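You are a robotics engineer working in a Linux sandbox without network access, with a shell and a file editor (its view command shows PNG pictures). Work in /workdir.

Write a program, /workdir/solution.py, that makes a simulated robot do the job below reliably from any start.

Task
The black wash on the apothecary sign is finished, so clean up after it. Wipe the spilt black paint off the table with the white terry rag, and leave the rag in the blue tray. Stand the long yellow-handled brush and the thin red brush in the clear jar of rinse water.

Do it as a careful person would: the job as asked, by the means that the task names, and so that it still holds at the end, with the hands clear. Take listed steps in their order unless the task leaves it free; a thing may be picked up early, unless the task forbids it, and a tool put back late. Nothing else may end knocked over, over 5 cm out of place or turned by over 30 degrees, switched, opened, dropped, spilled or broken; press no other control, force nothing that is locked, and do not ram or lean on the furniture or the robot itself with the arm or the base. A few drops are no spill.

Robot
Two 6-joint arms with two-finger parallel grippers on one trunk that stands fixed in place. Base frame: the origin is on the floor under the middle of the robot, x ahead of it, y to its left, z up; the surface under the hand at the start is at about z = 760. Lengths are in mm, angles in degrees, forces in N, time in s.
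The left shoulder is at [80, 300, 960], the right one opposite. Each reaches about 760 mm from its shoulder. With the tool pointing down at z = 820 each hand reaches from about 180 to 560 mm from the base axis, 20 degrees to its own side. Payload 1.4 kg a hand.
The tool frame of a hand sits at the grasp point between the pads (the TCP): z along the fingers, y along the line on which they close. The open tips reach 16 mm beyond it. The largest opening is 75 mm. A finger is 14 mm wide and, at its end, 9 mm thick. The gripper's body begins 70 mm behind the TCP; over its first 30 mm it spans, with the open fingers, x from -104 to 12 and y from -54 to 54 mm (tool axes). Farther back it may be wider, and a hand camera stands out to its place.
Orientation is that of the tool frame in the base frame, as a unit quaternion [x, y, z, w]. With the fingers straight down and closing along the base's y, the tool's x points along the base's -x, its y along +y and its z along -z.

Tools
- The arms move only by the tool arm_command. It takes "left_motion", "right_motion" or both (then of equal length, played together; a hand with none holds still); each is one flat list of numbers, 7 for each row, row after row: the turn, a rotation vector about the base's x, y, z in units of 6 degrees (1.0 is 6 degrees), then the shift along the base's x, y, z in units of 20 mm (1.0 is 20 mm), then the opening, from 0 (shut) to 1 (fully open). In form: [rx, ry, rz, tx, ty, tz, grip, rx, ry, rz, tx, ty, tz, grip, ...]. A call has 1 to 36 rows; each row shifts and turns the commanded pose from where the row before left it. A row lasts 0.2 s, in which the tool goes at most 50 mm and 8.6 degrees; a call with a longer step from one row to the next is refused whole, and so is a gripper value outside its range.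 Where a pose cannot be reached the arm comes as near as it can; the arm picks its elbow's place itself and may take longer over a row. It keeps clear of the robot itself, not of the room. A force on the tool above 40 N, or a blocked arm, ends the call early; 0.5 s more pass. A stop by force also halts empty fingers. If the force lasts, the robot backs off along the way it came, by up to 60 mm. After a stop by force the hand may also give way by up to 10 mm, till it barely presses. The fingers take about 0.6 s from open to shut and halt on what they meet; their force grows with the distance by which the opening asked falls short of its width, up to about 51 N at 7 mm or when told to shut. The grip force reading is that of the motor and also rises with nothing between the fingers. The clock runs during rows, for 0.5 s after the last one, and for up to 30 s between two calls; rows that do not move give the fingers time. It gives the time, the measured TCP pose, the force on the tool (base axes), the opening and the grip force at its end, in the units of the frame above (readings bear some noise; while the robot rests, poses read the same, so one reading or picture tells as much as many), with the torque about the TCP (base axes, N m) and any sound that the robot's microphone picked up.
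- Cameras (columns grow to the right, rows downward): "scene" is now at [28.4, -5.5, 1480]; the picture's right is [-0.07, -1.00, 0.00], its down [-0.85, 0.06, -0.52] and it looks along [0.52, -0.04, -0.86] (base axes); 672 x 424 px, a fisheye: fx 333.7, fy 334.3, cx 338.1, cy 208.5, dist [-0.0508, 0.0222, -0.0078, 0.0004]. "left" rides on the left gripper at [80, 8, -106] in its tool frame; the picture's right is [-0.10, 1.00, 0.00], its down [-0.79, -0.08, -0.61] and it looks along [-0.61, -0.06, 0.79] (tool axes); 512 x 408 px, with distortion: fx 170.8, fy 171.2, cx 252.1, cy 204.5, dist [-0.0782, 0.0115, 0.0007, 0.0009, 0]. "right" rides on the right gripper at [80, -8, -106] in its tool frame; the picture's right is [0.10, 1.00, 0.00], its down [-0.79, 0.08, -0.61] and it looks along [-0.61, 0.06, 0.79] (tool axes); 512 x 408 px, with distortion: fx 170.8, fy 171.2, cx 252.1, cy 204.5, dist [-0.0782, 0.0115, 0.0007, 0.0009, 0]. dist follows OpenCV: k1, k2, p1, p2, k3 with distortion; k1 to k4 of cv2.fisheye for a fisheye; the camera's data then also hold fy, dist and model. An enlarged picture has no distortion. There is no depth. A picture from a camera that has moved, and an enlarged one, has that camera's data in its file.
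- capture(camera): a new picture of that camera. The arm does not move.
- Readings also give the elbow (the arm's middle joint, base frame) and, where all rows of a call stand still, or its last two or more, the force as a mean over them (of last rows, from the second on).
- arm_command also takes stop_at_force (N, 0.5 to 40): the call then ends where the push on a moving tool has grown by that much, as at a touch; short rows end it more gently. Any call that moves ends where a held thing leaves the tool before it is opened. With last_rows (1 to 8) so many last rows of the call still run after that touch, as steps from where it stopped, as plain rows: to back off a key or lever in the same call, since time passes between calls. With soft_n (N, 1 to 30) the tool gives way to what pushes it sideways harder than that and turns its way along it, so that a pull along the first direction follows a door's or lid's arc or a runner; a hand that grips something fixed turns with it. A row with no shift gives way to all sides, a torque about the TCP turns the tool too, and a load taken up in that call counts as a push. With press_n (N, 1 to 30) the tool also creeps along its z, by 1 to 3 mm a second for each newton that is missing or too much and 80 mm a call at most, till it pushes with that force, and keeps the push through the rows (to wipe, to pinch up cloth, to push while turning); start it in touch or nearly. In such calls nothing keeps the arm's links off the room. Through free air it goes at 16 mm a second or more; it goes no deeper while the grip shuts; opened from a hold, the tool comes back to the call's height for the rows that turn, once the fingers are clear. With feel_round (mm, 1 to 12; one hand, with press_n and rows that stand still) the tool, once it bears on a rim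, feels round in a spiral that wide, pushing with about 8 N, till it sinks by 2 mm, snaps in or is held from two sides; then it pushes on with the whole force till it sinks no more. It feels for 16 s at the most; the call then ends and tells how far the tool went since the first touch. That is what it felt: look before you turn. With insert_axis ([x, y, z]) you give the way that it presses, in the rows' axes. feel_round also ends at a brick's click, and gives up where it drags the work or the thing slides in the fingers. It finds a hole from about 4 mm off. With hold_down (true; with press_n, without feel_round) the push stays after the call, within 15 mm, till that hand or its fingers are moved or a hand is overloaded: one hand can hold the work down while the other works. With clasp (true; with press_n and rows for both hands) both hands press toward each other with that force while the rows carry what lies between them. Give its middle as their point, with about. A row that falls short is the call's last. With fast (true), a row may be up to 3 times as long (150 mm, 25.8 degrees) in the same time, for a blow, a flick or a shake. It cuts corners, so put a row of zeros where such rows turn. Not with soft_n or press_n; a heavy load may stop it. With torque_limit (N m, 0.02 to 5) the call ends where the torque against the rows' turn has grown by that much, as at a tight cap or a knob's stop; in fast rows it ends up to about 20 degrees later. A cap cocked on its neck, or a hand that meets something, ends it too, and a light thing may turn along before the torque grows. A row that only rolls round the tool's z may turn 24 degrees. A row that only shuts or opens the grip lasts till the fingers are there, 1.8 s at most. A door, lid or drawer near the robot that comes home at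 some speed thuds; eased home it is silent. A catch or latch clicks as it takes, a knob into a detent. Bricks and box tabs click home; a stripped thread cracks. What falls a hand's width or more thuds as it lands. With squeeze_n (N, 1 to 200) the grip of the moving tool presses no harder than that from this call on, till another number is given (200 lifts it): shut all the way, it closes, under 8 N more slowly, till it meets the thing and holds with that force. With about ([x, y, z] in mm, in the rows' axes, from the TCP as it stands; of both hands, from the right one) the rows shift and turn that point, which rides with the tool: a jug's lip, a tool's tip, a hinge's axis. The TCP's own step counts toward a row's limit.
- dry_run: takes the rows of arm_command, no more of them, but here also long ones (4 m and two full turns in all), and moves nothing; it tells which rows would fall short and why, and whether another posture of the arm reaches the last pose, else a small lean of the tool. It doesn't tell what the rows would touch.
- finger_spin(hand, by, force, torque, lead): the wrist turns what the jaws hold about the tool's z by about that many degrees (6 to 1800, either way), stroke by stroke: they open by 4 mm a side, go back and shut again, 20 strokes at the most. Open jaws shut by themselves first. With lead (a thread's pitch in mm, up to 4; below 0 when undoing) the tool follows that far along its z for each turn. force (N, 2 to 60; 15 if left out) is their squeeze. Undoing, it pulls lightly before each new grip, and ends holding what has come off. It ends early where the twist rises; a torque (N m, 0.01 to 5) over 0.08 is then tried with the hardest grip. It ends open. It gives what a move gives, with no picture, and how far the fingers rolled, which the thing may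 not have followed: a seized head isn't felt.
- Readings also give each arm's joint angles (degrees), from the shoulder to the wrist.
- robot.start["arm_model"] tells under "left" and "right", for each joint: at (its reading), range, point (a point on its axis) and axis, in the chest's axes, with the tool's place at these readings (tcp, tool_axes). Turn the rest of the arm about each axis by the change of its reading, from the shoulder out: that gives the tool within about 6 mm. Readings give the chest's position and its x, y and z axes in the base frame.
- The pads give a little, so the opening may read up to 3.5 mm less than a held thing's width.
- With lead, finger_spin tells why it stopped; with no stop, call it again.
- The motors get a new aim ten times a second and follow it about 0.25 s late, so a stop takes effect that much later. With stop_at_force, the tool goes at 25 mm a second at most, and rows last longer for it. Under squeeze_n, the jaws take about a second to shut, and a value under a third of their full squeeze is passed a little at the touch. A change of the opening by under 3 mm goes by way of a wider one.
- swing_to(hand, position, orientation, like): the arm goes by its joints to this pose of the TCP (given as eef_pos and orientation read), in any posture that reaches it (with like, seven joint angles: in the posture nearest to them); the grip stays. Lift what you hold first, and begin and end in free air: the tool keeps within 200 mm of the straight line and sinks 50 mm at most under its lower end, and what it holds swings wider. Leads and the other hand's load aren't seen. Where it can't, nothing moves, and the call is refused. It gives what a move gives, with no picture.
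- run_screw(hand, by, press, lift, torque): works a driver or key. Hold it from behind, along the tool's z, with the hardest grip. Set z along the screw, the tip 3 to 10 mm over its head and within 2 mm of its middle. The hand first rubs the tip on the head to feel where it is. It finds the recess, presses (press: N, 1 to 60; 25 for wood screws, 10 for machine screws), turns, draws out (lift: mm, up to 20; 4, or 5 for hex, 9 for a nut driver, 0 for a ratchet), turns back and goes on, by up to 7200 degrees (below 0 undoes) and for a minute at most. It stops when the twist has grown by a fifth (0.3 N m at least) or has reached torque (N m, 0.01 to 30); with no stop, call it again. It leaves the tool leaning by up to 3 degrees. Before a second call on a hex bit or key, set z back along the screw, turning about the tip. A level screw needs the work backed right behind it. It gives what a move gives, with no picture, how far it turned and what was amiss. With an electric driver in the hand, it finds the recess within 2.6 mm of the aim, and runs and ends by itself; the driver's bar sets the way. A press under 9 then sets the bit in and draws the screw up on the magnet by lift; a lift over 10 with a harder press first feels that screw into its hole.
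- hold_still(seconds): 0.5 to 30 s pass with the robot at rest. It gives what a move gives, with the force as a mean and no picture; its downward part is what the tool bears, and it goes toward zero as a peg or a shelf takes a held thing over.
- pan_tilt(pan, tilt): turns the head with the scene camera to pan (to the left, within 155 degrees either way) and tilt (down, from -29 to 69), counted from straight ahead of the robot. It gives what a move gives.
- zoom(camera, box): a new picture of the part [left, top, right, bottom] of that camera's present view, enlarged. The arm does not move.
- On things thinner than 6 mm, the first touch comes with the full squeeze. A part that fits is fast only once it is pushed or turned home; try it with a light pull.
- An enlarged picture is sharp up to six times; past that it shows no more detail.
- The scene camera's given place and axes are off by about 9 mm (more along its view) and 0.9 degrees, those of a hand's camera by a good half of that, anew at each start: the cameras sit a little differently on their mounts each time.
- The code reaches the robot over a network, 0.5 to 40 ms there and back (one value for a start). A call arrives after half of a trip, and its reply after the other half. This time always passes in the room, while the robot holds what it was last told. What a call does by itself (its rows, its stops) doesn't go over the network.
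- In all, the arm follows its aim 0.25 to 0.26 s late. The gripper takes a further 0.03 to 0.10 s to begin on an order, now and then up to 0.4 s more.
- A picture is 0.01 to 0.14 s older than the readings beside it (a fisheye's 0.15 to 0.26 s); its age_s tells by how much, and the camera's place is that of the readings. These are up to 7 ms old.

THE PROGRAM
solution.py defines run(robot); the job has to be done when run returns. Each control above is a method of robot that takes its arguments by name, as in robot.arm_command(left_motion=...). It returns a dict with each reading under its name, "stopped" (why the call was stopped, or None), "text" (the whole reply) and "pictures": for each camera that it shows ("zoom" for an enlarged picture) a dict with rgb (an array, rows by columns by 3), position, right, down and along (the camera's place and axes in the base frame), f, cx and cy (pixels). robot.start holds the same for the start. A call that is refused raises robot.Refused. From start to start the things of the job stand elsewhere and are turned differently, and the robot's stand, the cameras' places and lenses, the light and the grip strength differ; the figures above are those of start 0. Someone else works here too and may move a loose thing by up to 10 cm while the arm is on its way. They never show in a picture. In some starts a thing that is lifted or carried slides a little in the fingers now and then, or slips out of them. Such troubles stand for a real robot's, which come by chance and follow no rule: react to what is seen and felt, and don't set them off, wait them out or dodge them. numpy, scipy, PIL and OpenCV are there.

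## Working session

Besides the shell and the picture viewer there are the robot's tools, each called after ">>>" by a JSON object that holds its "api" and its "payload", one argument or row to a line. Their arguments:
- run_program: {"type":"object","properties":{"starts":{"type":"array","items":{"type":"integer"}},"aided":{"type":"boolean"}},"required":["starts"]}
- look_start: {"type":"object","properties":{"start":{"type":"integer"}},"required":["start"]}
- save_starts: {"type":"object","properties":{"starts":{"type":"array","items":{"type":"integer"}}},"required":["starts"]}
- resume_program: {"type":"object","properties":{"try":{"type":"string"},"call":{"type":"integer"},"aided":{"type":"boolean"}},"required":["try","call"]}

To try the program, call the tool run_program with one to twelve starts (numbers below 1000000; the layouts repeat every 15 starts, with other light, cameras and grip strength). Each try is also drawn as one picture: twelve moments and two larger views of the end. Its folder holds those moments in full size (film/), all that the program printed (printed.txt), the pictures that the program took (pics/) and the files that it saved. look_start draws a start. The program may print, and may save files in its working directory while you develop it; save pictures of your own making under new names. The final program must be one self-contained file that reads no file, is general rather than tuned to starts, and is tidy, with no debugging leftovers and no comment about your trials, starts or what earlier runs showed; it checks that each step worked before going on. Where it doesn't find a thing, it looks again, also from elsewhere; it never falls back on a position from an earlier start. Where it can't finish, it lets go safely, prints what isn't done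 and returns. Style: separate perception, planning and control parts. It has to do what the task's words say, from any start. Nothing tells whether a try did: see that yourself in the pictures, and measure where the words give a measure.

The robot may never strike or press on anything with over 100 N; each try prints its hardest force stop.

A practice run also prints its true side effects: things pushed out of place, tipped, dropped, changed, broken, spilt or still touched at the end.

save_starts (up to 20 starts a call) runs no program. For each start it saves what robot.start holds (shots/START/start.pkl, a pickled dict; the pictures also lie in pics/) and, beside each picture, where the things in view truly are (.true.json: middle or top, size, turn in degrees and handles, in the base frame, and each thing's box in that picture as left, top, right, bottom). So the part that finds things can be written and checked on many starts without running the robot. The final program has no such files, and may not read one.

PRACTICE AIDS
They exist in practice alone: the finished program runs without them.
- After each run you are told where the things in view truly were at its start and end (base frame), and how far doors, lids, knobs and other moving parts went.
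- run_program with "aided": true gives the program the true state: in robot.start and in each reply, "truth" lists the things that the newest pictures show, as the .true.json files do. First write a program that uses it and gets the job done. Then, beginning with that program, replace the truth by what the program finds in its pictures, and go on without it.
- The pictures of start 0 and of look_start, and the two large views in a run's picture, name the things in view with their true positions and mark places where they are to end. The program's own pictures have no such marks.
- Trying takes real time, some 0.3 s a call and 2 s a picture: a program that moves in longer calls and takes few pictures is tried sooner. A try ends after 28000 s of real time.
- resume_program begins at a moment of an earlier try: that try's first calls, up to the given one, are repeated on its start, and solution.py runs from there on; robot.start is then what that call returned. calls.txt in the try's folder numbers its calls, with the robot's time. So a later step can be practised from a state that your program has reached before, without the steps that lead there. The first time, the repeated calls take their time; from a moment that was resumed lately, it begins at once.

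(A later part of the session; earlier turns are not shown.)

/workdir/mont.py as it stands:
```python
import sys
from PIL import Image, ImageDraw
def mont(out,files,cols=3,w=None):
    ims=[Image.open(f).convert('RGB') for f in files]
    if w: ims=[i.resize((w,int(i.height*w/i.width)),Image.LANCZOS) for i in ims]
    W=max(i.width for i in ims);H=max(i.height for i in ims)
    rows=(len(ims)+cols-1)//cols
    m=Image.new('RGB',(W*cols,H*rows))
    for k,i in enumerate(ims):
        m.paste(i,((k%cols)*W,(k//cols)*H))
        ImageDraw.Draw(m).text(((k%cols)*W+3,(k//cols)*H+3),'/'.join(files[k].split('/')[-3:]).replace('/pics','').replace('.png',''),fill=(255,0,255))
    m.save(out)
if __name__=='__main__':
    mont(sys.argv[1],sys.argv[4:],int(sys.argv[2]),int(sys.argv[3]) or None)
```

View /workdir/runs/020_start28/film.png

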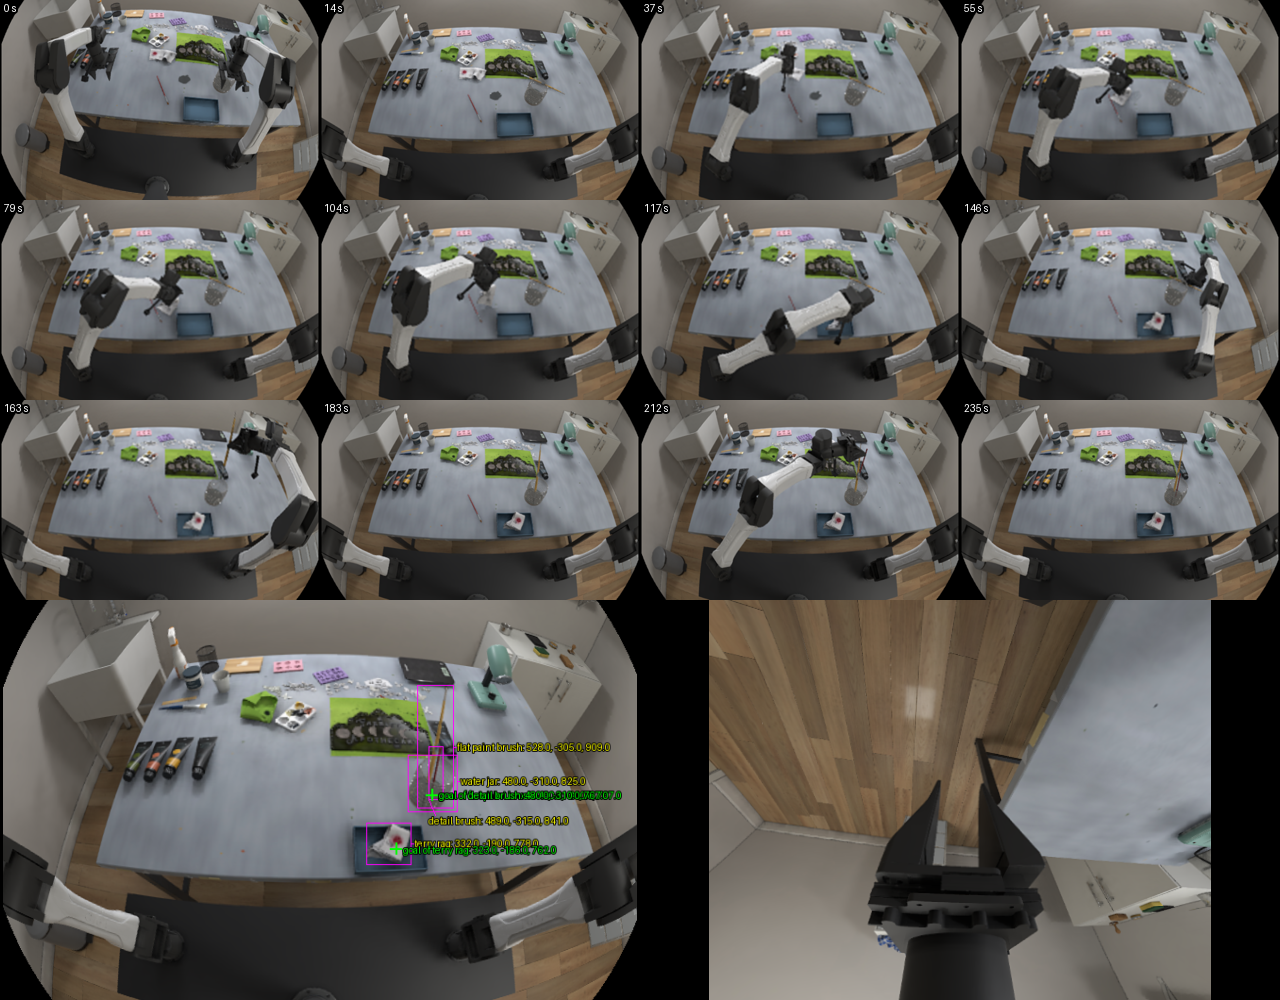

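```bash
cd /workdir && awk '/== put_in_jar yellow/{f=1} f' runs/020_start33/log.txt | grep -vE 'capture|zoom|has_moved|plan_route|jar_guess|fit_jar|look_into|locate_jar|find_tray|find_rag|find_lying_brush red|setback in (put|take)' | cut -c1-230 | head -70
```

```text
== put_in_jar yellow brush
    plan_brush yellow brush Stick(tip [582.5 319.2 767. ] dir [-29.4  95.6  -0. ] az 107 scale 0.96 match 0.98) -> [Move(left cost 2.90 p [628.3 167.9 775.6] q [  -6.5   76.3   32.2   63.    -9.4 -113.9]), Move(left cost 1.86 p [3
== take_brush yellow brush Move(left cost 2.90 p [628.3 167.9 775.6] q [  -6.5   76.3   32.2   63.    -9.4 -113.9])
  #116 t=179 left travel at [620.5 178.9 833.9] tipz 818.3 lag [-0.9  1.2  4.6] [ 0.4 -0.4 -0.3] w 33.4 F [-6.2, 0.3, 0.6]
    find_handle yellow brush Stick(tip [582.5 319.2 767. ] dir [-29.4  95.6  -0. ] az 107 scale 0.96 match 0.98) -> [[658.8 178.8 767. ], [-0.3  0.9 -0. ]]
  #119 t=180 left glide at [630.1 178.7 820.9] tipz 805.3 lag [-28.1   0.1  25.3] [ 0.3  0.  -2.3] w 33.4 F [4.7, -0.4, -0.2]
  #121 t=181 left lower at [630.  178.2 817.9] tipz 802.3 lag [-56.5  -0.4  36.3] [ 0.5  0.4 -4.1] w 33.4 F [-1.5, 0.2, -0.3]
  #122 t=182 left lower at [631.8 178.4 819.8] tipz 804.2 lag [-68.8  -0.4  45.2] [ 0.4  0.2 -4.8] w 33.4 F [-1.4, -0.3, -0.9]
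  #125 t=186 left let_go at [634.6 178.8 831.2] tipz 815.6 lag [-66.   -0.   51.8] [ 0.4 -0.8 -4.6] w 34.2 F [-2.4, -0.3, 1.1]
  #125 t=186 left grip at [634.6 178.8 831.2] tipz 815.6 lag [-66.   -0.   51.8] [ 0.4 -0.8 -4.6] w 34.2 F [-2.4, -0.3, 1.1]
== recover
  #126 t=187 left glide at [632.7 178.9 841.8] tipz 826.2 lag [-18.1  -9.2  -7.5] [-0.1 -1.2 -1.4] w 34.2 F [-2.4, -0.3, 0.8]
== survey
  #132 t=194 left glide at [ 85.1 604.3 947. ] tipz 931.2 lag [-1.6 -1.  -1.5] [ 0.4 -0.1 -0.3] w 34.2 F [-2.2, -6.7, -2.5]
  #132 t=194 left travel at [ 85.1 604.3 947. ] tipz 931.2 lag [-1.6 -1.  -1.5] [ 0.4 -0.1 -0.3] w 34.2 F [-2.2, -6.7, -2.5]
    find_lying_brush yellow brush -> Stick(tip [582.4 319.6 767. ] dir [-29.3  95.6  -0. ] az 107 scale 0.96 match 0.98)
== put_in_jar yellow brush
    plan_brush yellow brush Stick(tip [582.4 319.6 767. ] dir [-29.3  95.6  -0. ] az 107 scale 0.96 match 0.98) -> [Move(left cost 3.07 p [627.7 170.6 772.9] q [ -7.7  71.   42.7  46.1 -30.7  60.9]), Move(left cost 1.82 p [400.4 2
== take_brush yellow brush Move(left cost 3.07 p [627.7 170.6 772.9] q [ -7.7  71.   42.7  46.1 -30.7  60.9])
  #137 t=203 left travel at [611.8 202.1 820.7] tipz 807.9 lag [-3.5  1.5  3.4] [-0.3 -0.6  0.3] w 34.2 F [-8.5, 0.4, -0.3]
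    find_handle yellow brush Stick(tip [582.4 319.6 767. ] dir [-29.3  95.6  -0. ] az 107 scale 0.96 match 0.98) -> [[654.7 180.1 767. ], [-0.3  0.9  0. ]]
  #140 t=204 left glide at [641.8 184.2 808.6] tipz 795.8 lag [-12.5   4.2  15.7] [-0.6  0.4 -0.6] w 34.2 F [-4.6, 0.6, 1.9]
  #141 t=205 left lower at [652.4 182.5 823.5] tipz 811.0 lag [-8.2  4.7 37.6] [-1.3 -2.6 -1. ] w 34.2 F [-0.7, 0.1, 3.2]
  #143 t=207 left lower at [647.3 182.5 810.1] tipz 797.3 lag [-18.2   7.2  38.2] [-1.7 -2.5 -1.1] w 34.2 F [-2.9, 0.9, 0.8]
  #146 t=211 left let_go at [647.7 182.5 816.8] tipz 804.1 lag [-17.8   7.2  40.1] [-1.6 -2.9 -1.1] w 33.9 F [-3.4, 0.3, 1.8]
  #146 t=211 left grip at [647.7 182.5 816.8] tipz 804.1 lag [-17.8   7.2  40.1] [-1.6 -2.9 -1.1] w 33.9 F [-3.4, 0.3, 1.8]
== recover
  #147 t=212 left glide at [644.3 182.4 820.1] tipz 807.3 lag [  3.7 -27.  -17.2] [-0.4 -0.5 -0.4] w 33.9 F [-1.4, 0.6, 0.3]
== survey
  #153 t=219 left glide at [ 86.4 601.4 949.1] tipz 933.3 lag [-0.3 -3.9  0.6] [ 0.8 -0.2  0.2] w 33.9 F [0.4, -3.9, -1.4]
  #153 t=219 left travel at [ 86.4 601.4 949.1] tipz 933.3 lag [-0.3 -3.9  0.6] [ 0.8 -0.2  0.2] w 33.9 F [0.4, -3.9, -1.4]
    find_lying_brush yellow brush -> Stick(tip [582.5 319.3 767. ] dir [-29.3  95.6  -0. ] az 107 scale 0.96 match 0.98)
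== put_in_jar yellow brush
    plan_brush yellow brush Stick(tip [582.5 319.3 767. ] dir [-29.3  95.6  -0. ] az 107 scale 0.96 match 0.98) -> [Move(left cost 3.16 p [620.6 193.3 774.6] q [ -8.8  76.8  28.1  60.7 -19.8  62.4]), Move(left cost 1.82 p [301.6 3
== take_brush yellow brush Move(left cost 3.16 p [620.6 193.3 774.6] q [ -8.8  76.8  28.1  60.7 -19.8  62.4])
  #158 t=228 left travel at [606.9 211.7 828.9] tipz 814.4 lag [-3.8 -2.   4.2] [-0.3  0.1  0.5] w 33.9 F [-8.0, 0.8, 0.3]
    find_handle yellow brush Stick(tip [582.5 319.3 767. ] dir [-29.3  95.6  -0. ] az 107 scale 0.96 match 0.98) -> [[646.8 202.8 767. ], [-0.3  0.9  0. ]]
  #161 t=229 left glide at [618.5 209.1 815.2] tipz 800.6 lag [-27.8   6.5  20.6] [-0.5  0.6 -1.6] w 33.9 F [2.9, 0.4, 0.1]
  #162 t=229 left lower at [624.2 208.2 822.8] tipz 808.3 lag [-36.    8.8  35.2] [-0.8 -0.8 -2.4] w 33.9 F [-3.9, 1.6, 0.4]
  #163 t=230 left lower at [625.  208.  820.9] tipz 806.5 lag [-46.3  11.4  40.3] [-1.2 -1.4 -3.2] w 33.9 F [-4.0, 0.8, 0.5]
  #166 t=234 left let_go at [622.8 207.5 825.3] tipz 810.8 lag [-48.5  10.9  39.9] [-1.1 -1.  -2.9] w 33.9 F [-1.8, 1.0, 0.4]
  #166 t=234 left grip at [622.8 207.5 825.3] tipz 810.8 lag [-48.5  10.9  39.9] [-1.1 -1.  -2.9] w 33.9 F [-1.8, 1.0, 0.4]
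== recover
  #167 t=235 left glide at [616.3 208.6 821. ] tipz 806.4 lag [-19.1 -13.9 -23.7] [-0.3  0.9 -1.3] w 33.9 F [2.5, -0.5, -1.5]
== survey
  #173 t=242 left glide at [ 84.6 603.  949.4] tipz 933.6 lag [-2.1 -2.3  0.9] [ 0.8 -0.   0.5] w 33.9 F [-1.1, -6.5, -3.4]
  #173 t=242 left travel at [ 84.6 603.  949.4] tipz 933.6 lag [-2.1 -2.3  0.9] [ 0.8 -0.   0.5] w 33.9 F [-1.1, -6.5, -3.4]
    find_lying_brush yellow brush -> Stick(tip [582.5 319.5 767. ] dir [-29.3  95.6  -0. ] az 107 scale 0.96 match 0.98)
== put_in_jar yellow brush
    plan_brush yellow brush Stick(tip [582.5 319.5 767. ] dir [-29.3  95.6  -0. ] az 107 scale 0.96 match 0.98) -> [Move(left cost 3.28 p [620.4 191.8 775.5] q [  -4.4   65.8   53.7   48.7   -8.3 -111.5]), Move(left cost 1.85 p [3
== take_brush yellow brush Move(left cost 3.28 p [620.4 191.8 775.5] q [  -4.4   65.8   53.7   48.7   -8.3 -111.5])
  #178 t=250 left travel at [608.2 199.3 836.4] tipz 820.9 lag [-1.7 -1.3  7.6] [0.2 0.3 0.3] w 33.9 F [-6.9, 1.0, -0.1]
    find_handle yellow brush Stick(tip [582.5 319.5 767. ] dir [-29.3  95.6  -0. ] az 107 scale 0.96 match 0.98) -> [[650.6 202.4 767. ], [-0.3  0.9 -0. ]]
  #181 t=252 left glide at [652.5 199.9 804.4] tipz 788.9 lag [ 3.  -2.1  8.9] [ 0.2 -0.7  0.1] w 33.9 F [-2.8, -0.3, 1.3]
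  #183 t=253 left lower at [648.8 200.8 789. ] tipz 773.5 lag [-0.8 -2.9  7.5] [0.5 0.2 0.2] w 33.9 F [-5.4, -0.4, 0.7]
  #186 t=256 left lower at [651.3 201.7 779.2] tipz 763.8 lag [ 2.8 -3.  18.7] [-0.5 -0.4  0.2] w 33.9 F [10.2, -0.4, 2.9]
     truth flat paint brush {'centre': [659.0, 171.0, 767.0], 'yaw': 108.0, 'tilt': 8, 'foot_top_z': [756.0, 778.0]}
  #188 t=258 left grip at [650.2 200.9 777.1] tipz 761.6 lag [ 1.7 -3.8 13. ] [-0.2 -0.2  0.1] w 8.4 F [-2.3, 0.1, 1.8]
     truth flat paint brush {'centre': [643.0, 174.0, 824.0], 'yaw': 108.0, 'tilt': 7, 'foot_top_z': [809.0, 839.0]}
  #189 t=260 left glide at [635.  206.2 836.4] tipz 820.8 lag [ -3.6  -4.1 -12.4] [0.1 1.9 0.3] w 8.4 F [1.8, -1.2, -2.1]
== lay_down left Move(left cost 1.85 p [358.7 417.5 775.7] q [  7.6  30.1 120.9  30.6  11.9  82.4])
     truth flat paint brush {'centre': [396.0, 439.0, 893.0], 'yaw': -51.0, 'tilt': 24, 'foot_top_z': [853.0, 933.0]}
     truth flat paint brush {'centre': [357.0, 445.0, 839.0], 'yaw': -76.0, 'tilt': 6, 'foot_top_z': [823.0, 854.0]}
  #191 t=271 left travel at [362.4 415.6 850.8] tipz 835.1 lag [ 3.7 -1.9  5.1] [-0.4 -0.9  0.6] w 8.4 F [0.6, -0.3, 0.9]
     truth flat paint brush {'centre': [355.0, 445.0, 794.0], 'yaw': -76.0, 'tilt': 6, 'foot_top_z': [778.0, 810.0]}
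  #193 t=273 left glide at [360.5 416.1 806. ] tipz 790.3 lag [ 1.8 -1.4  5.3] [-0.4 -0.9  0.6] w 8.4 F [-0.5, -0.5, 3.0]
     truth flat paint brush {'centre': [354.0, 445.0, 787.0], 'yaw': -77.0, 'tilt': 5, 'foot_top_z': [771.0, 802.0]}
     truth flat paint brush {'centre': [354.0, 446.0, 779.0], 'yaw': -77.0, 'tilt': 5, 'foot_top_z': [764.0, 794.0]}
     truth flat paint brush {'centre': [354.0, 446.0, 772.0], 'yaw': -77.0, 'tilt': 5, 'foot_top_z': [757.0, 787.0]}
     truth flat paint brush {'centre': [354.0, 448.0, 768.0], 'yaw': -77.0, 'tilt': 5, 'foot_top_z': [757.0, 780.0]}
```

```bash
cd /workdir && grep -nE '^==|^!!|truth sorting|truth terry|lower|let_go|grip' runs/020_start42/log.txt | grep -vE 'look_into|locate_jar' | cut -c1-200 | head -70
```

```text
1:     truth terry rag {'centre': [657.0, 80.0, 769.0], 'corners': [[701.0, 157.0, 766.0], [620.0, 157.0, 764.0], [602.0, 29.0, 764.0], [672.0, -6.0, 778.0]], 'top_z': 793.0}
5:     truth sorting tray {'centre': [340.0, -160.0, 772.0], 'yaw': -90.0, 'tilt': 0, 'foot_top_z': [760.0, 785.0]}
6:== work
7:== recover
18:== survey
37:== wipe
38:== take_rag
46:     truth terry rag {'centre': [656.0, 81.0, 768.0], 'corners': [[705.0, 158.0, 766.0], [624.0, 164.0, 764.0], [601.0, 15.0, 764.0], [677.0, -7.0, 780.0]], 'top_z': 785.0}
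48:     truth terry rag {'centre': [656.0, 80.0, 767.0], 'corners': [[706.0, 158.0, 766.0], [625.0, 167.0, 764.0], [603.0, 6.0, 765.0], [680.0, -9.0, 779.0]], 'top_z': 786.0}
49:     truth terry rag {'centre': [655.0, 80.0, 767.0], 'corners': [[706.0, 158.0, 766.0], [625.0, 168.0, 764.0], [603.0, 6.0, 765.0], [681.0, -9.0, 779.0]], 'top_z': 785.0}
50:     truth terry rag {'centre': [657.0, 80.0, 766.0], 'corners': [[708.0, 157.0, 766.0], [627.0, 167.0, 764.0], [604.0, 6.0, 765.0], [682.0, -9.0, 780.0]], 'top_z': 786.0}
51:     truth terry rag {'centre': [659.0, 79.0, 766.0], 'corners': [[710.0, 156.0, 766.0], [629.0, 166.0, 764.0], [606.0, 5.0, 765.0], [684.0, -9.0, 780.0]], 'top_z': 786.0}
52:     truth terry rag {'centre': [662.0, 78.0, 766.0], 'corners': [[712.0, 155.0, 766.0], [631.0, 165.0, 764.0], [608.0, 5.0, 765.0], [687.0, -10.0, 780.0]], 'top_z': 787.0}
53:  #22 t=30 left lower at [681.4 101.8 791.8] tipz 779.8 lag [10.9 -5.1 18.5] [-1.4 -2.9 -0.1] w 66.1 F [-5.5, 0.9, 1.9]
54:     truth terry rag {'centre': [663.0, 89.0, 768.0], 'corners': [[710.0, 140.0, 767.0], [633.0, 155.0, 762.0], [614.0, 27.0, 764.0], [693.0, 16.0, 771.0]], 'top_z': 794.0}
55:  #23 t=36 left grip at [678.7 101.4 790.2] tipz 778.1 lag [ 8.2 -5.5 16.9] [-1.1 -2.2 -0.1] w 7.2 F [-8.4, 3.0, 2.0]
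56:     truth terry rag {'centre': [601.0, 108.0, 816.0], 'corners': [[640.0, 144.0, 815.0], [574.0, 153.0, 819.0], [556.0, 89.0, 766.0], [632.0, 62.0, 762.0]], 'top_z': 864.0}
60:     truth terry rag {'centre': [490.0, 28.0, 840.0], 'corners': [[519.0, -7.0, 871.0], [503.0, 75.0, 850.0], [457.0, 63.0, 795.0], [483.0, -12.0, 777.0]], 'top_z': 895.0}
63:     truth terry rag {'centre': [490.0, 28.0, 840.0], 'corners': [[519.0, -7.0, 871.0], [503.0, 75.0, 850.0], [458.0, 63.0, 795.0], [483.0, -12.0, 777.0]], 'top_z': 895.0}
66:     truth terry rag {'centre': [517.0, 3.0, 784.0], 'corners': [[566.0, -9.0, 773.0], [487.0, 53.0, 767.0], [476.0, -22.0, 767.0], [538.0, -44.0, 806.0]], 'top_z': 828.0}
68:     truth terry rag {'centre': [522.0, 0.0, 782.0], 'corners': [[572.0, -14.0, 772.0], [494.0, 52.0, 768.0], [476.0, -21.0, 767.0], [543.0, -47.0, 804.0]], 'top_z': 825.0}
69:     truth terry rag {'centre': [521.0, 0.0, 778.0], 'corners': [[572.0, -17.0, 770.0], [494.0, 52.0, 769.0], [476.0, -21.0, 767.0], [540.0, -47.0, 796.0]], 'top_z': 817.0}
70:     truth terry rag {'centre': [521.0, -1.0, 776.0], 'corners': [[573.0, -16.0, 763.0], [505.0, 57.0, 763.0], [476.0, -21.0, 767.0], [540.0, -48.0, 792.0]], 'top_z': 813.0}
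71:     truth terry rag {'centre': [521.0, -1.0, 775.0], 'corners': [[574.0, -15.0, 763.0], [506.0, 57.0, 763.0], [476.0, -21.0, 768.0], [540.0, -50.0, 789.0]], 'top_z': 809.0}
72:     truth terry rag {'centre': [521.0, -2.0, 774.0], 'corners': [[574.0, -16.0, 764.0], [507.0, 57.0, 763.0], [476.0, -21.0, 768.0], [540.0, -51.0, 786.0]], 'top_z': 807.0}
73:     truth terry rag {'centre': [522.0, -3.0, 773.0], 'corners': [[575.0, -17.0, 764.0], [508.0, 56.0, 764.0], [477.0, -21.0, 768.0], [540.0, -52.0, 784.0]], 'top_z': 805.0}
74:     truth terry rag {'centre': [522.0, -3.0, 773.0], 'corners': [[576.0, -17.0, 764.0], [508.0, 56.0, 764.0], [477.0, -21.0, 768.0], [541.0, -52.0, 783.0]], 'top_z': 805.0}
75:     truth terry rag {'centre': [522.0, -3.0, 773.0], 'corners': [[576.0, -17.0, 764.0], [508.0, 56.0, 764.0], [477.0, -21.0, 768.0], [541.0, -52.0, 783.0]], 'top_z': 804.0}
76:  #35 t=50 left lower at [524.  -28.7 791.4] tipz 778.0 lag [ 12.1 -10.2  33.8] [-2.7 -3.   0.3] w 6.6 F [-1.5, 1.2, 8.6]
78:     truth terry rag {'centre': [544.0, 9.0, 773.0], 'corners': [[598.0, -5.0, 764.0], [527.0, 67.0, 763.0], [499.0, -11.0, 768.0], [568.0, -36.0, 781.0]], 'top_z': 803.0}
80:     truth terry rag {'centre': [571.0, -13.0, 773.0], 'corners': [[624.0, -26.0, 764.0], [559.0, 47.0, 764.0], [525.0, -29.0, 768.0], [589.0, -62.0, 782.0]], 'top_z': 806.0}
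82:     truth terry rag {'centre': [542.0, 38.0, 773.0], 'corners': [[596.0, 24.0, 764.0], [529.0, 97.0, 763.0], [498.0, 19.0, 768.0], [559.0, -10.0, 785.0]], 'top_z': 803.0}
84:     truth terry rag {'centre': [549.0, -26.0, 773.0], 'corners': [[601.0, -39.0, 764.0], [540.0, 35.0, 764.0], [504.0, -40.0, 768.0], [566.0, -76.0, 783.0]], 'top_z': 806.0}
86:     truth terry rag {'centre': [510.0, 34.0, 773.0], 'corners': [[563.0, 20.0, 765.0], [498.0, 93.0, 763.0], [466.0, 16.0, 768.0], [527.0, -14.0, 785.0]], 'top_z': 803.0}
88:     truth terry rag {'centre': [536.0, -36.0, 773.0], 'corners': [[589.0, -50.0, 764.0], [527.0, 25.0, 764.0], [491.0, -51.0, 768.0], [554.0, -86.0, 783.0]], 'top_z': 806.0}
90:     truth terry rag {'centre': [498.0, 33.0, 773.0], 'corners': [[551.0, 18.0, 765.0], [487.0, 92.0, 763.0], [454.0, 15.0, 768.0], [514.0, -15.0, 785.0]], 'top_z': 803.0}
92:     truth terry rag {'centre': [527.0, -40.0, 773.0], 'corners': [[580.0, -53.0, 764.0], [518.0, 21.0, 764.0], [482.0, -55.0, 768.0], [545.0, -90.0, 783.0]], 'top_z': 806.0}
94:     truth terry rag {'centre': [488.0, 24.0, 773.0], 'corners': [[541.0, 9.0, 765.0], [477.0, 83.0, 763.0], [444.0, 6.0, 768.0], [505.0, -24.0, 785.0]], 'top_z': 803.0}
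96:     truth terry rag {'centre': [511.0, -38.0, 773.0], 'corners': [[564.0, -52.0, 764.0], [501.0, 23.0, 764.0], [466.0, -53.0, 768.0], [529.0, -88.0, 783.0]], 'top_z': 806.0}
98:     truth terry rag {'centre': [479.0, 9.0, 773.0], 'corners': [[532.0, -5.0, 764.0], [469.0, 69.0, 763.0], [435.0, -8.0, 768.0], [495.0, -39.0, 786.0]], 'top_z': 803.0}
100:     truth terry rag {'centre': [481.0, 9.0, 773.0], 'corners': [[535.0, -5.0, 764.0], [468.0, 69.0, 763.0], [436.0, -8.0, 768.0], [499.0, -39.0, 784.0]], 'top_z': 805.0}
102:     truth terry rag {'centre': [540.0, 25.0, 773.0], 'corners': [[594.0, 11.0, 764.0], [524.0, 84.0, 763.0], [495.0, 5.0, 768.0], [558.0, -23.0, 784.0]], 'top_z': 805.0}
104:     truth terry rag {'centre': [509.0, 24.0, 773.0], 'corners': [[559.0, 9.0, 764.0], [510.0, 85.0, 763.0], [464.0, 15.0, 768.0], [523.0, -25.0, 784.0]], 'top_z': 804.0}
106:     truth terry rag {'centre': [543.0, 36.0, 773.0], 'corners': [[598.0, 22.0, 764.0], [528.0, 94.0, 763.0], [499.0, 16.0, 768.0], [562.0, -12.0, 784.0]], 'top_z': 805.0}
108:     truth terry rag {'centre': [482.0, 6.0, 773.0], 'corners': [[532.0, -8.0, 764.0], [484.0, 67.0, 763.0], [437.0, -3.0, 768.0], [497.0, -44.0, 784.0]], 'top_z': 804.0}
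110:     truth terry rag {'centre': [550.0, 24.0, 773.0], 'corners': [[604.0, 11.0, 764.0], [534.0, 83.0, 763.0], [505.0, 4.0, 768.0], [569.0, -24.0, 784.0]], 'top_z': 805.0}
112:     truth terry rag {'centre': [482.0, -9.0, 773.0], 'corners': [[532.0, -23.0, 764.0], [483.0, 51.0, 763.0], [437.0, -19.0, 768.0], [496.0, -59.0, 784.0]], 'top_z': 804.0}
114:     truth terry rag {'centre': [558.0, 15.0, 773.0], 'corners': [[613.0, 1.0, 764.0], [542.0, 73.0, 763.0], [514.0, -6.0, 768.0], [577.0, -33.0, 784.0]], 'top_z': 805.0}
116:     truth terry rag {'centre': [489.0, -20.0, 773.0], 'corners': [[539.0, -33.0, 765.0], [489.0, 41.0, 763.0], [444.0, -29.0, 768.0], [504.0, -69.0, 784.0]], 'top_z': 804.0}
118:     truth terry rag {'centre': [559.0, 0.0, 773.0], 'corners': [[614.0, -14.0, 764.0], [543.0, 58.0, 763.0], [515.0, -21.0, 768.0], [578.0, -49.0, 784.0]], 'top_z': 805.0}
120:     truth terry rag {'centre': [495.0, -32.0, 773.0], 'corners': [[545.0, -46.0, 765.0], [494.0, 29.0, 763.0], [450.0, -43.0, 768.0], [510.0, -82.0, 784.0]], 'top_z': 803.0}
122:     truth terry rag {'centre': [566.0, -9.0, 773.0], 'corners': [[620.0, -23.0, 764.0], [549.0, 49.0, 763.0], [522.0, -31.0, 768.0], [585.0, -58.0, 784.0]], 'top_z': 804.0}
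124:     truth terry rag {'centre': [504.0, -42.0, 773.0], 'corners': [[555.0, -56.0, 765.0], [502.0, 19.0, 763.0], [459.0, -53.0, 768.0], [519.0, -92.0, 784.0]], 'top_z': 803.0}
126:     truth terry rag {'centre': [562.0, -29.0, 773.0], 'corners': [[616.0, -43.0, 764.0], [545.0, 29.0, 763.0], [518.0, -50.0, 768.0], [581.0, -77.0, 784.0]], 'top_z': 805.0}
128:     truth terry rag {'centre': [517.0, -49.0, 773.0], 'corners': [[568.0, -63.0, 765.0], [514.0, 12.0, 762.0], [472.0, -61.0, 768.0], [533.0, -99.0, 784.0]], 'top_z': 803.0}
130:     truth terry rag {'centre': [527.0, -28.0, 773.0], 'corners': [[581.0, -41.0, 764.0], [510.0, 30.0, 763.0], [483.0, -50.0, 768.0], [545.0, -76.0, 785.0]], 'top_z': 804.0}
132:     truth terry rag {'centre': [486.0, 24.0, 828.0], 'corners': [[529.0, 15.0, 819.0], [499.0, 70.0, 840.0], [448.0, 57.0, 784.0], [489.0, -12.0, 776.0]], 'top_z': 884.0}
134:== look_at_spill left
135:== step_aside left [[525.6 -31.4 760. ]] 55
138:     truth terry rag {'centre': [539.0, 107.0, 890.0], 'corners': [[585.0, 110.0, 887.0], [538.0, 156.0, 897.0], [501.0, 131.0, 840.0], [546.0, 66.0, 827.0]], 'top_z': 942.0}
141:     truth terry rag {'centre': [539.0, 107.0, 890.0], 'corners': [[585.0, 110.0, 887.0], [538.0, 156.0, 897.0], [501.0, 131.0, 840.0], [546.0, 66.0, 828.0]], 'top_z': 941.0}
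143:== stow_rag
146:     truth terry rag {'centre': [368.0, -128.0, 885.0], 'corners': [[415.0, -114.0, 895.0], [361.0, -67.0, 857.0], [329.0, -146.0, 886.0], [407.0, -164.0, 917.0]], 'top_z': 939.0}
149:     truth terry rag {'centre': [368.0, -128.0, 885.0], 'corners': [[415.0, -114.0, 895.0], [360.0, -68.0, 857.0], [329.0, -146.0, 886.0], [407.0, -164.0, 917.0]], 'top_z': 939.0}
152:== aligned_with_tray left Move(left cost 1.75 p [ 341.7 -147.9  807. ] q [-68.2  60.   59.8  55.2  19.4 104.4])
154:     truth terry rag {'centre': [366.0, -128.0, 884.0], 'corners': [[413.0, -112.0, 894.0], [355.0, -68.0, 857.0], [329.0, -146.0, 886.0], [407.0, -164.0, 917.0]], 'top_z': 939.0}
156:     truth terry rag {'centre': [368.0, -131.0, 834.0], 'corners': [[414.0, -115.0, 843.0], [360.0, -70.0, 806.0], [329.0, -148.0, 835.0], [408.0, -166.0, 866.0]], 'top_z': 888.0}
158:     truth terry rag {'centre': [370.0, -132.0, 826.0], 'corners': [[416.0, -117.0, 836.0], [365.0, -73.0, 796.0], [331.0, -148.0, 827.0], [409.0, -168.0, 859.0]], 'top_z': 880.0}
159:     truth terry rag {'centre': [371.0, -132.0, 817.0], 'corners': [[415.0, -116.0, 826.0], [373.0, -75.0, 786.0], [330.0, -147.0, 818.0], [370.0, -176.0, 798.0]], 'top_z': 872.0}
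160:     truth terry rag {'centre': [374.0, -134.0, 813.0], 'corners': [[420.0, -122.0, 826.0], [385.0, -75.0, 786.0], [331.0, -148.0, 813.0], [371.0, -177.0, 793.0]], 'top_z': 868.0}
```

```bash
cd /workdir && grep -nE '^==|^!!|truth sorting|lower|let_go|grip|find_tray|has_moved -> True' runs/020_start42/log.txt | grep -vE 'look_into|locate_jar' | cut -c1-200 | head -60; sed -n 143,185p runs/020_start42/log.txt | cut -c1-220
```

```text
5:     truth sorting tray {'centre': [340.0, -160.0, 772.0], 'yaw': -90.0, 'tilt': 0, 'foot_top_z': [760.0, 785.0]}
6:== work
7:== recover
18:== survey
31:    find_tray -> [[ 364.2 -144.6  760. ], [ 0. -1.  0.]]
37:== wipe
38:== take_rag
53:  #22 t=30 left lower at [681.4 101.8 791.8] tipz 779.8 lag [10.9 -5.1 18.5] [-1.4 -2.9 -0.1] w 66.1 F [-5.5, 0.9, 1.9]
55:  #23 t=36 left grip at [678.7 101.4 790.2] tipz 778.1 lag [ 8.2 -5.5 16.9] [-1.1 -2.2 -0.1] w 7.2 F [-8.4, 3.0, 2.0]
76:  #35 t=50 left lower at [524.  -28.7 791.4] tipz 778.0 lag [ 12.1 -10.2  33.8] [-2.7 -3.   0.3] w 6.6 F [-1.5, 1.2, 8.6]
134:== look_at_spill left
135:== step_aside left [[525.6 -31.4 760. ]] 55
143:== stow_rag
152:== aligned_with_tray left Move(left cost 1.75 p [ 341.7 -147.9  807. ] q [-68.2  60.   59.8  55.2  19.4 104.4])
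155:    find_tray_below -> None
166:  #77 t=123 left lower at [ 341.4 -146.3  800.4] tipz 785.4 lag [-3.8 -1.   4.4] [-0.8  0.   0.7] w 6.4 F [-1.3, 3.6, 1.7]
168:  #78 t=124 left let_go at [ 342.2 -146.1  799.1] tipz 784.1 lag [-3.  -0.8  3.1] [-0.7 -0.1  0.2] w 47.6 F [-0.8, -1.9, 0.4]
171:== survey
182:    find_tray -> [[ 364.5 -144.8  760. ], [0. 1. 0.]]
186:== stow_rag
187:== take_rag
195:== aligned_with_tray left Move(left cost 3.78 p [ 385.4 -124.2  780.1] q [-55.9  59.9  61.   42.1  22.6 -51.4])
197:    find_tray_below -> None
201:     truth sorting tray {'centre': [341.0, -160.0, 772.0], 'yaw': -90.0, 'tilt': 0, 'foot_top_z': [760.0, 785.0]}
203:     truth sorting tray {'centre': [346.0, -160.0, 772.0], 'yaw': -91.0, 'tilt': 0, 'foot_top_z': [760.0, 785.0]}
205:     truth sorting tray {'centre': [348.0, -160.0, 772.0], 'yaw': -91.0, 'tilt': 0, 'foot_top_z': [760.0, 785.0]}
207:     truth sorting tray {'centre': [351.0, -161.0, 772.0], 'yaw': -91.0, 'tilt': 0, 'foot_top_z': [760.0, 785.0]}
209:     truth sorting tray {'centre': [353.0, -162.0, 772.0], 'yaw': -91.0, 'tilt': 0, 'foot_top_z': [760.0, 785.0]}
211:  #95 t=155 left lower at [ 388.8 -130.5  795.2] tipz 781.2 lag [  2.2 -13.1  27.1] [-3.4 -2.  -0.2] w 65.5 F [0.7, -4.3, 6.9]
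213:     truth sorting tray {'centre': [360.0, -146.0, 772.0], 'yaw': -91.0, 'tilt': 0, 'foot_top_z': [760.0, 785.0]}
214:  #96 t=158 left grip at [ 391.8 -132.5  793.3] tipz 779.4 lag [  5.2 -15.1  25.2] [-3.7 -2.9 -0. ] w 10.8 F [0.9, -2.1, 6.2]
216:     truth sorting tray {'centre': [359.0, -144.0, 772.0], 'yaw': -91.0, 'tilt': 0, 'foot_top_z': [760.0, 785.0]}
225:    has_moved -> True
226:!! setback in stow_rag the tray has moved
227:== recover
234:== survey
235:== step_aside left [[ 504. -244.  760.], [ 364.5 -144.8  760. ]] 80
250:    find_tray -> [[ 383.2 -128.2  760. ], [0. 1. 0.]]
253:== stow_rag
262:== aligned_with_tray left Move(left cost 1.74 p [ 366.3 -128.2  806.5] q [-57.2  58.2  57.3  50.3  20.8 -54.6])
265:    find_tray_below -> [[ 354.3 -172.6  760. ], [ 0.1 -1.   0. ]]
274:  #116 t=177 left lower at [ 338.1 -173.9  843.4] tipz 828.9 lag [ 8.4 18.   5.9] [-1.8  0.1  0.9] w 10.5 F [1.0, -2.4, 0.3]
276:  #117 t=179 left let_go at [ 337.9 -173.2  842. ] tipz 827.5 lag [ 8.2 18.7  4.5] [-1.3  0.2  0.5] w 48.5 F [1.3, -2.0, 1.3]
278:== survey
290:    find_tray -> [[ 383.2 -128.3  760. ], [ 0. -1.  0.]]
294:== put_in_jar yellow brush
309:== take_brush yellow brush Move(right cost 2.03 p [ 607.3 -361.5  775.7] q [-14.2  72.7  39.2  65.   11.6 105.1])
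318:  #142 t=209 right lower at [ 598.7 -352.1  810.5] tipz 794.9 lag [ 5.8  3.5 21.8] [ 1.6 -2.2  0.4] w 34.4 F [7.6, -2.0, 5.6]
319:  #143 t=209 right lower at [ 598.4 -351.7  809.5] tipz 793.9 lag [ 7.5  5.5 27.8] [ 1.9 -2.7  0.7] w 34.4 F [-11.3, 2.3, 6.0]
320:  #146 t=213 right let_go at [ 593.8 -357.   796.5] tipz 780.8 lag [2.9 0.2 8.8] [ 0.2 -1.2  0.1] w 34.1 F [-2.7, 0.3, 1.8]
321:  #146 t=213 right grip at [ 593.8 -357.   796.5] tipz 780.8 lag [2.9 0.2 8.8] [ 0.2 -1.2  0.1] w 34.1 F [-2.7, 0.3, 1.8]
322:!! setback in take_brush the fingers missed the yellow brush
323:!! setback in put_in_jar the fingers missed the yellow brush
324:== recover
334:== survey
345:    find_tray -> [[ 383.2 -128.2  760. ], [0. 1. 0.]]
349:== put_in_jar yellow brush
351:== take_brush yellow brush Move(right cost 0.57 p [ 598.5 -352.5  775.6] q [-13.2  63.1  58.6  51.2  10.4 106.2])
360:  #164 t=232 right lower at [ 594.2 -350.7  780.7] tipz 765.1 lag [ 1.9 -2.6 13.1] [-0.4 -0.5 -0.2] w 34.1 F [-6.5, 1.0, 3.3]
362:  #166 t=234 right grip at [ 594.2 -350.8  781.4] tipz 765.8 lag [ 1.9 -2.7  9. ] [-0.2 -0.6 -0.2] w 8.2 F [-0.7, -0.5, 3.3]
== stow_rag
    plan_stow -> Move(left cost 1.75 p [ 341.7 -147.9  807. ] q [-68.2  60.   59.8  55.2  19.4 104.4])
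    plan_route -> array(3, 6)
     truth terry rag {'centre': [368.0, -128.0, 885.0], 'corners': [[415.0, -114.0, 895.0], [361.0, -67.0, 857.0], [329.0, -146.0, 886.0], [407.0, -164.0, 917.0]], 'top_z': 939.0}
  #66 t=115 left travel at [ 338.1 -146.4  910.2] tipz 895.1 lag [-3.6  1.5  3.2] [-1.2  0.3  0.9] w 6.4 F [-2.1, 7.0, -1.5]
  #67 capture {'camera': 'scene'}
     truth terry rag {'centre': [368.0, -128.0, 885.0], 'corners': [[415.0, -114.0, 895.0], [360.0, -68.0, 857.0], [329.0, -146.0, 886.0], [407.0, -164.0, 917.0]], 'top_z': 939.0}
    has_moved -> False
    has_moved -> False
== aligned_with_tray left Move(left cost 1.75 p [ 341.7 -147.9  807. ] q [-68.2  60.   59.8  55.2  19.4 104.4])
  #68 capture {'camera': 'left'}
     truth terry rag {'centre': [366.0, -128.0, 884.0], 'corners': [[413.0, -112.0, 894.0], [355.0, -68.0, 857.0], [329.0, -146.0, 886.0], [407.0, -164.0, 917.0]], 'top_z': 939.0}
    find_tray_below -> None
     truth terry rag {'centre': [368.0, -131.0, 834.0], 'corners': [[414.0, -115.0, 843.0], [360.0, -70.0, 806.0], [329.0, -148.0, 835.0], [408.0, -166.0, 866.0]], 'top_z': 888.0}
  #69 t=117 left glide at [ 338.9 -148.7  859.1] tipz 844.0 lag [-2.8 -0.8  7.1] [-1.5  0.2  0.9] w 6.4 F [-0.4, 0.6, 2.1]
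     truth terry rag {'centre': [370.0, -132.0, 826.0], 'corners': [[416.0, -117.0, 836.0], [365.0, -73.0, 796.0], [331.0, -148.0, 827.0], [409.0, -168.0, 859.0]], 'top_z': 880.0}
     truth terry rag {'centre': [371.0, -132.0, 817.0], 'corners': [[415.0, -116.0, 826.0], [373.0, -75.0, 786.0], [330.0, -147.0, 818.0], [370.0, -176.0, 798.0]], 'top_z': 872.0}
     truth terry rag {'centre': [374.0, -134.0, 813.0], 'corners': [[420.0, -122.0, 826.0], [385.0, -75.0, 786.0], [331.0, -148.0, 813.0], [371.0, -177.0, 793.0]], 'top_z': 868.0}
     truth terry rag {'centre': [377.0, -135.0, 811.0], 'corners': [[423.0, -127.0, 825.0], [393.0, -77.0, 791.0], [331.0, -148.0, 807.0], [371.0, -177.0, 788.0]], 'top_z': 864.0}
     truth terry rag {'centre': [378.0, -137.0, 806.0], 'corners': [[425.0, -134.0, 822.0], [393.0, -80.0, 782.0], [331.0, -147.0, 800.0], [370.0, -177.0, 781.0]], 'top_z': 859.0}
     truth terry rag {'centre': [379.0, -139.0, 803.0], 'corners': [[426.0, -138.0, 819.0], [395.0, -82.0, 786.0], [331.0, -147.0, 794.0], [370.0, -179.0, 777.0]], 'top_z': 856.0}
     truth terry rag {'centre': [379.0, -141.0, 799.0], 'corners': [[426.0, -145.0, 817.0], [398.0, -85.0, 788.0], [331.0, -148.0, 787.0], [368.0, -183.0, 774.0]], 'top_z': 850.0}
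     truth terry rag {'centre': [378.0, -141.0, 793.0], 'corners': [[422.0, -149.0, 816.0], [401.0, -87.0, 790.0], [331.0, -145.0, 776.0], [363.0, -184.0, 774.0]], 'top_z': 841.0}
  #77 t=123 left lower at [ 341.4 -146.3  800.4] tipz 785.4 lag [-3.8 -1.   4.4] [-0.8  0.   0.7] w 6.4 F [-1.3, 3.6, 1.7]
     truth terry rag {'centre': [378.0, -136.0, 791.0], 'corners': [[420.0, -147.0, 819.0], [402.0, -88.0, 790.0], [332.0, -144.0, 772.0], [365.0, -189.0, 771.0]], 'top_z': 833.0}
  #78 t=124 left let_go at [ 342.2 -146.1  799.1] tipz 784.1 lag [-3.  -0.8  3.1] [-0.7 -0.1  0.2] w 47.6 F [-0.8, -1.9, 0.4]
     truth terry rag {'centre': [378.0, -131.0, 788.0], 'corners': [[419.0, -113.0, 809.0], [389.0, -83.0, 798.0], [329.0, -137.0, 772.0], [359.0, -185.0, 785.0]], 'top_z': 821.0}
  #79 t=127 left glide at [ 339.8 -145.4  899.6] tipz 884.6 lag [-1.9  2.5 -7.4] [ 1.   0.1 -0.2] w 47.6 F [2.0, -5.3, -1.3]
== survey
    plan_route -> array(2, 6)
  #81 t=136 left travel at [ 82.2 607.3 946.7] tipz 930.8 lag [-4.5  2.  -1.8] [-0.3  0.6 -0.3] w 47.6 F [1.0, 4.4, 0.1]
  #82 capture {'camera': 'scene'}
  #83 zoom {'camera': 'scene', 'box': [102, 92, 366, 355]}
  #84 zoom {'camera': 'scene', 'box': [310, 91, 573, 355]}
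== locate_jar [., .]
    jar_guesses -> [[ 507. -243.  760.], [ 729. -243.  760.]]
  #85 zoom {'camera': 'scene', 'box': [380, 129, 490, 240]}
    fit_jar -> [ 504. -244.  760.]
== look_into_jar . [yellow brush, red brush]
    find_tray -> [[ 364.5 -144.8  760. ], [0. 1. 0.]]
    find_rag_at_tray -> Patch([ 404.3 -120.5  760. ] az 19 n 2908)
    find_lying_brush yellow brush -> Stick(tip [ 695.5 -180.8  767. ] dir [48.9 87.3  0. ] az 61 scale 1.0 match 0.97)
    find_lying_brush red brush -> Stick(tip [583.5 325.3 763. ] dir [95.3 30.3  0. ] az 18 scale 1.04 match 0.98)
```

```bash
cd /workdir && sed -n 278,366p runs/020_start42/log.txt | grep -vE 'zoom|capture|terry' | cut -c1-250; ls runs/020_start42/pics | grep -E 'left|right' | grep png
```

```text
== survey
    plan_route -> array(2, 6)
  #120 t=190 left glide at [ 86.6 606.1 947.6] tipz 931.7 lag [-0.1  0.8 -0.9] [-0.4  0.4  0.1] w 48.5 F [1.3, 0.3, -0.5]
  #120 t=190 left travel at [ 86.6 606.1 947.6] tipz 931.7 lag [-0.1  0.8 -0.9] [-0.4  0.4  0.1] w 48.5 F [1.3, 0.3, -0.5]
== locate_jar [., .]
    jar_guesses -> [[ 507. -243.  760.], [ 726. -243.  760.]]
    fit_jar -> [ 504. -244.  760.]
== look_into_jar . [yellow brush, red brush]
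    find_tray -> [[ 383.2 -128.3  760. ], [ 0. -1.  0.]]
    find_rag_at_tray -> Patch([ 387.3 -153.2  760. ] az 29 n 2989)
    find_lying_brush yellow brush -> None
    find_lying_brush red brush -> Stick(tip [583.5 325.3 763. ] dir [95.3 30.3  0. ] az 18 scale 1.04 match 0.98)
== put_in_jar yellow brush
== look_into_jar . [yellow brush]
== look_into_jar . [yellow brush]
    find_lying_brush yellow brush -> None
== look_into_jar . [yellow brush]
== look_into_jar . [yellow brush]
    find_lying_brush yellow brush -> Stick(tip [ 702.8 -189.4  767. ] dir [48.5 87.4  0. ] az 61 scale 1.0 match 0.97)
    plan_brush yellow brush Stick(tip [ 702.8 -189.4  767. ] dir [48.5 87.4  0. ] az 61 scale 1.0 match 0.97) -> [Move(right cost 2.03 p [ 607.3 -361.5  775.7] q [-14.2  72.7  39.2  65.   11.6 105.1]), None]
== take_brush yellow brush Move(right cost 2.03 p [ 607.3 -361.5  775.7] q [-14.2  72.7  39.2  65.   11.6 105.1])
    plan_route -> array(2, 6)
  #138 t=206 right travel at [ 603.5 -372.7  832.5] tipz 816.8 lag [ 1.8 -1.2  3.1] [-0.4 -0.7  0.4] w 34.2 F [9.9, -4.1, -0.4]
    has_moved -> False
    has_moved -> False
    find_handle yellow brush Stick(tip [ 702.8 -189.4  767. ] dir [48.5 87.4  0. ] az 61 scale 1.0 match 0.97) -> [[ 594.8 -355.3  767. ], [0.4 0.9 0. ]]
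  #141 t=208 right glide at [ 598.6 -354.6  811.7] tipz 796.2 lag [ 3.8  0.7 16. ] [ 1.6 -1.5  0.2] w 34.4 F [5.0, -2.3, 3.8]
  #142 t=209 right lower at [ 598.7 -352.1  810.5] tipz 794.9 lag [ 5.8  3.5 21.8] [ 1.6 -2.2  0.4] w 34.4 F [7.6, -2.0, 5.6]
  #143 t=209 right lower at [ 598.4 -351.7  809.5] tipz 793.9 lag [ 7.5  5.5 27.8] [ 1.9 -2.7  0.7] w 34.4 F [-11.3, 2.3, 6.0]
  #146 t=213 right let_go at [ 593.8 -357.   796.5] tipz 780.8 lag [2.9 0.2 8.8] [ 0.2 -1.2  0.1] w 34.1 F [-2.7, 0.3, 1.8]
  #146 t=213 right grip at [ 593.8 -357.   796.5] tipz 780.8 lag [2.9 0.2 8.8] [ 0.2 -1.2  0.1] w 34.1 F [-2.7, 0.3, 1.8]
!! setback in take_brush the fingers missed the yellow brush
!! setback in put_in_jar the fingers missed the yellow brush
== recover
  #147 t=215 right glide at [ 588.5 -363.5  840.6] tipz 824.9 lag [-1.2  2.  -8.8] [-0.1  0.8 -0. ] w 34.1 F [9.3, -2.7, -0.2]
== locate_jar [., .]
    jar_guesses -> [[ 507. -243.  760.], [ 609. -297.  760.]]
    fit_jar -> [ 504. -244.  760.]
== look_into_jar . [yellow brush, red brush]
== survey
    plan_route -> array(2, 6)
  #152 t=220 right travel at [  88.3 -607.1  946.3] tipz 930.4 lag [ 1.6 -1.8 -2.2] [ 0.5 -0.1 -0.3] w 34.1 F [0.5, -3.3, 1.3]
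== locate_jar [., .]
    jar_guesses -> [[ 507. -243.  760.], [ 723. -243.  760.]]
    fit_jar -> [ 504. -244.  760.]
== look_into_jar . [yellow brush, red brush]
    find_tray -> [[ 383.2 -128.2  760. ], [0. 1. 0.]]
    find_rag_at_tray -> Patch([ 387.1 -153.1  760. ] az 29 n 3000)
    find_lying_brush yellow brush -> Stick(tip [ 695.1 -181.   767. ] dir [48.8 87.3  0. ] az 61 scale 1.0 match 0.97)
    find_lying_brush red brush -> Stick(tip [583.5 325.4 763. ] dir [95.3 30.4  0. ] az 18 scale 1.04 match 0.98)
== put_in_jar yellow brush
    plan_brush yellow brush Stick(tip [ 695.1 -181.   767. ] dir [48.8 87.3  0. ] az 61 scale 1.0 match 0.97) -> [Move(right cost 0.57 p [ 598.5 -352.5  775.6] q [-13.2  63.1  58.6  51.2  10.4 106.2]), None]
== take_brush yellow brush Move(right cost 0.57 p [ 598.5 -352.5  775.6] q [-13.2  63.1  58.6  51.2  10.4 106.2])
    plan_route -> array(2, 6)
  #157 t=227 right travel at [ 588.9 -362.   831.3] tipz 815.7 lag [-0.8 -1.3  2. ] [-0.3 -0.4  0.5] w 34.1 F [-2.8, -0.4, -0.2]
    has_moved -> False
    has_moved -> False
    find_handle yellow brush Stick(tip [ 695.1 -181.   767. ] dir [48.8 87.3  0. ] az 61 scale 1.0 match 0.97) -> [[ 595.1 -350.8  767. ], [0.5 0.9 0. ]]
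  #160 t=229 right glide at [ 595.1 -352.9  801.8] tipz 786.2 lag [ 0.5 -2.4  6.2] [-0.3 -0.3 -0.3] w 34.1 F [-6.0, 1.3, 1.3]
  #164 t=232 right lower at [ 594.2 -350.7  780.7] tipz 765.1 lag [ 1.9 -2.6 13.1] [-0.4 -0.5 -0.2] w 34.1 F [-6.5, 1.0, 3.3]
     truth flat paint brush {'centre': [593.0, -349.0, 768.0], 'yaw': 63.0, 'tilt': 13, 'foot_top_z': [756.0, 780.0]}
  #166 t=234 right grip at [ 594.2 -350.8  781.4] tipz 765.8 lag [ 1.9 -2.7  9. ] [-0.2 -0.6 -0.2] w 8.2 F [-0.7, -0.5, 3.3]
     truth flat paint brush {'centre': [582.0, -354.0, 823.0], 'yaw': 63.0, 'tilt': 11, 'foot_top_z': [812.0, 833.0]}
  #167 t=236 right glide at [ 583.3 -357.5  837.3] tipz 821.6 lag [ -2.7   1.4 -12. ] [ 0.3  1.6 -0.1] w 8.2 F [2.1, 0.3, -2.5]
== stand_brush right
== hold_over_jar right
000_left.png
000_right.png
085_left.png
108_left.png
132_left.png
162_right.png
181_right.png
215_left.png
245_right.png
```

```bash
cd /workdir && python mont.py view/a.png 2 700 runs/020_start42/pics/085_left.png runs/020_start42/pics/108_left.png runs/020_start42/pics/162_right.png runs/020_start42/pics/181_right.png; sed -n 136,148p runs/020_start42/calls.txt
```

```text
136 201.1 s hold_still
137 201.1 s capture
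138 206.1 s arm_command
139 206.1 s capture
140 206.2 s capture
141 207.6 s arm_command
142 208.6 s arm_command
143 209.3 s arm_command
144 210.0 s arm_command
145 211.8 s arm_command
146 213.3 s arm_command
147 215.2 s arm_command
148 215.3 s capture
```

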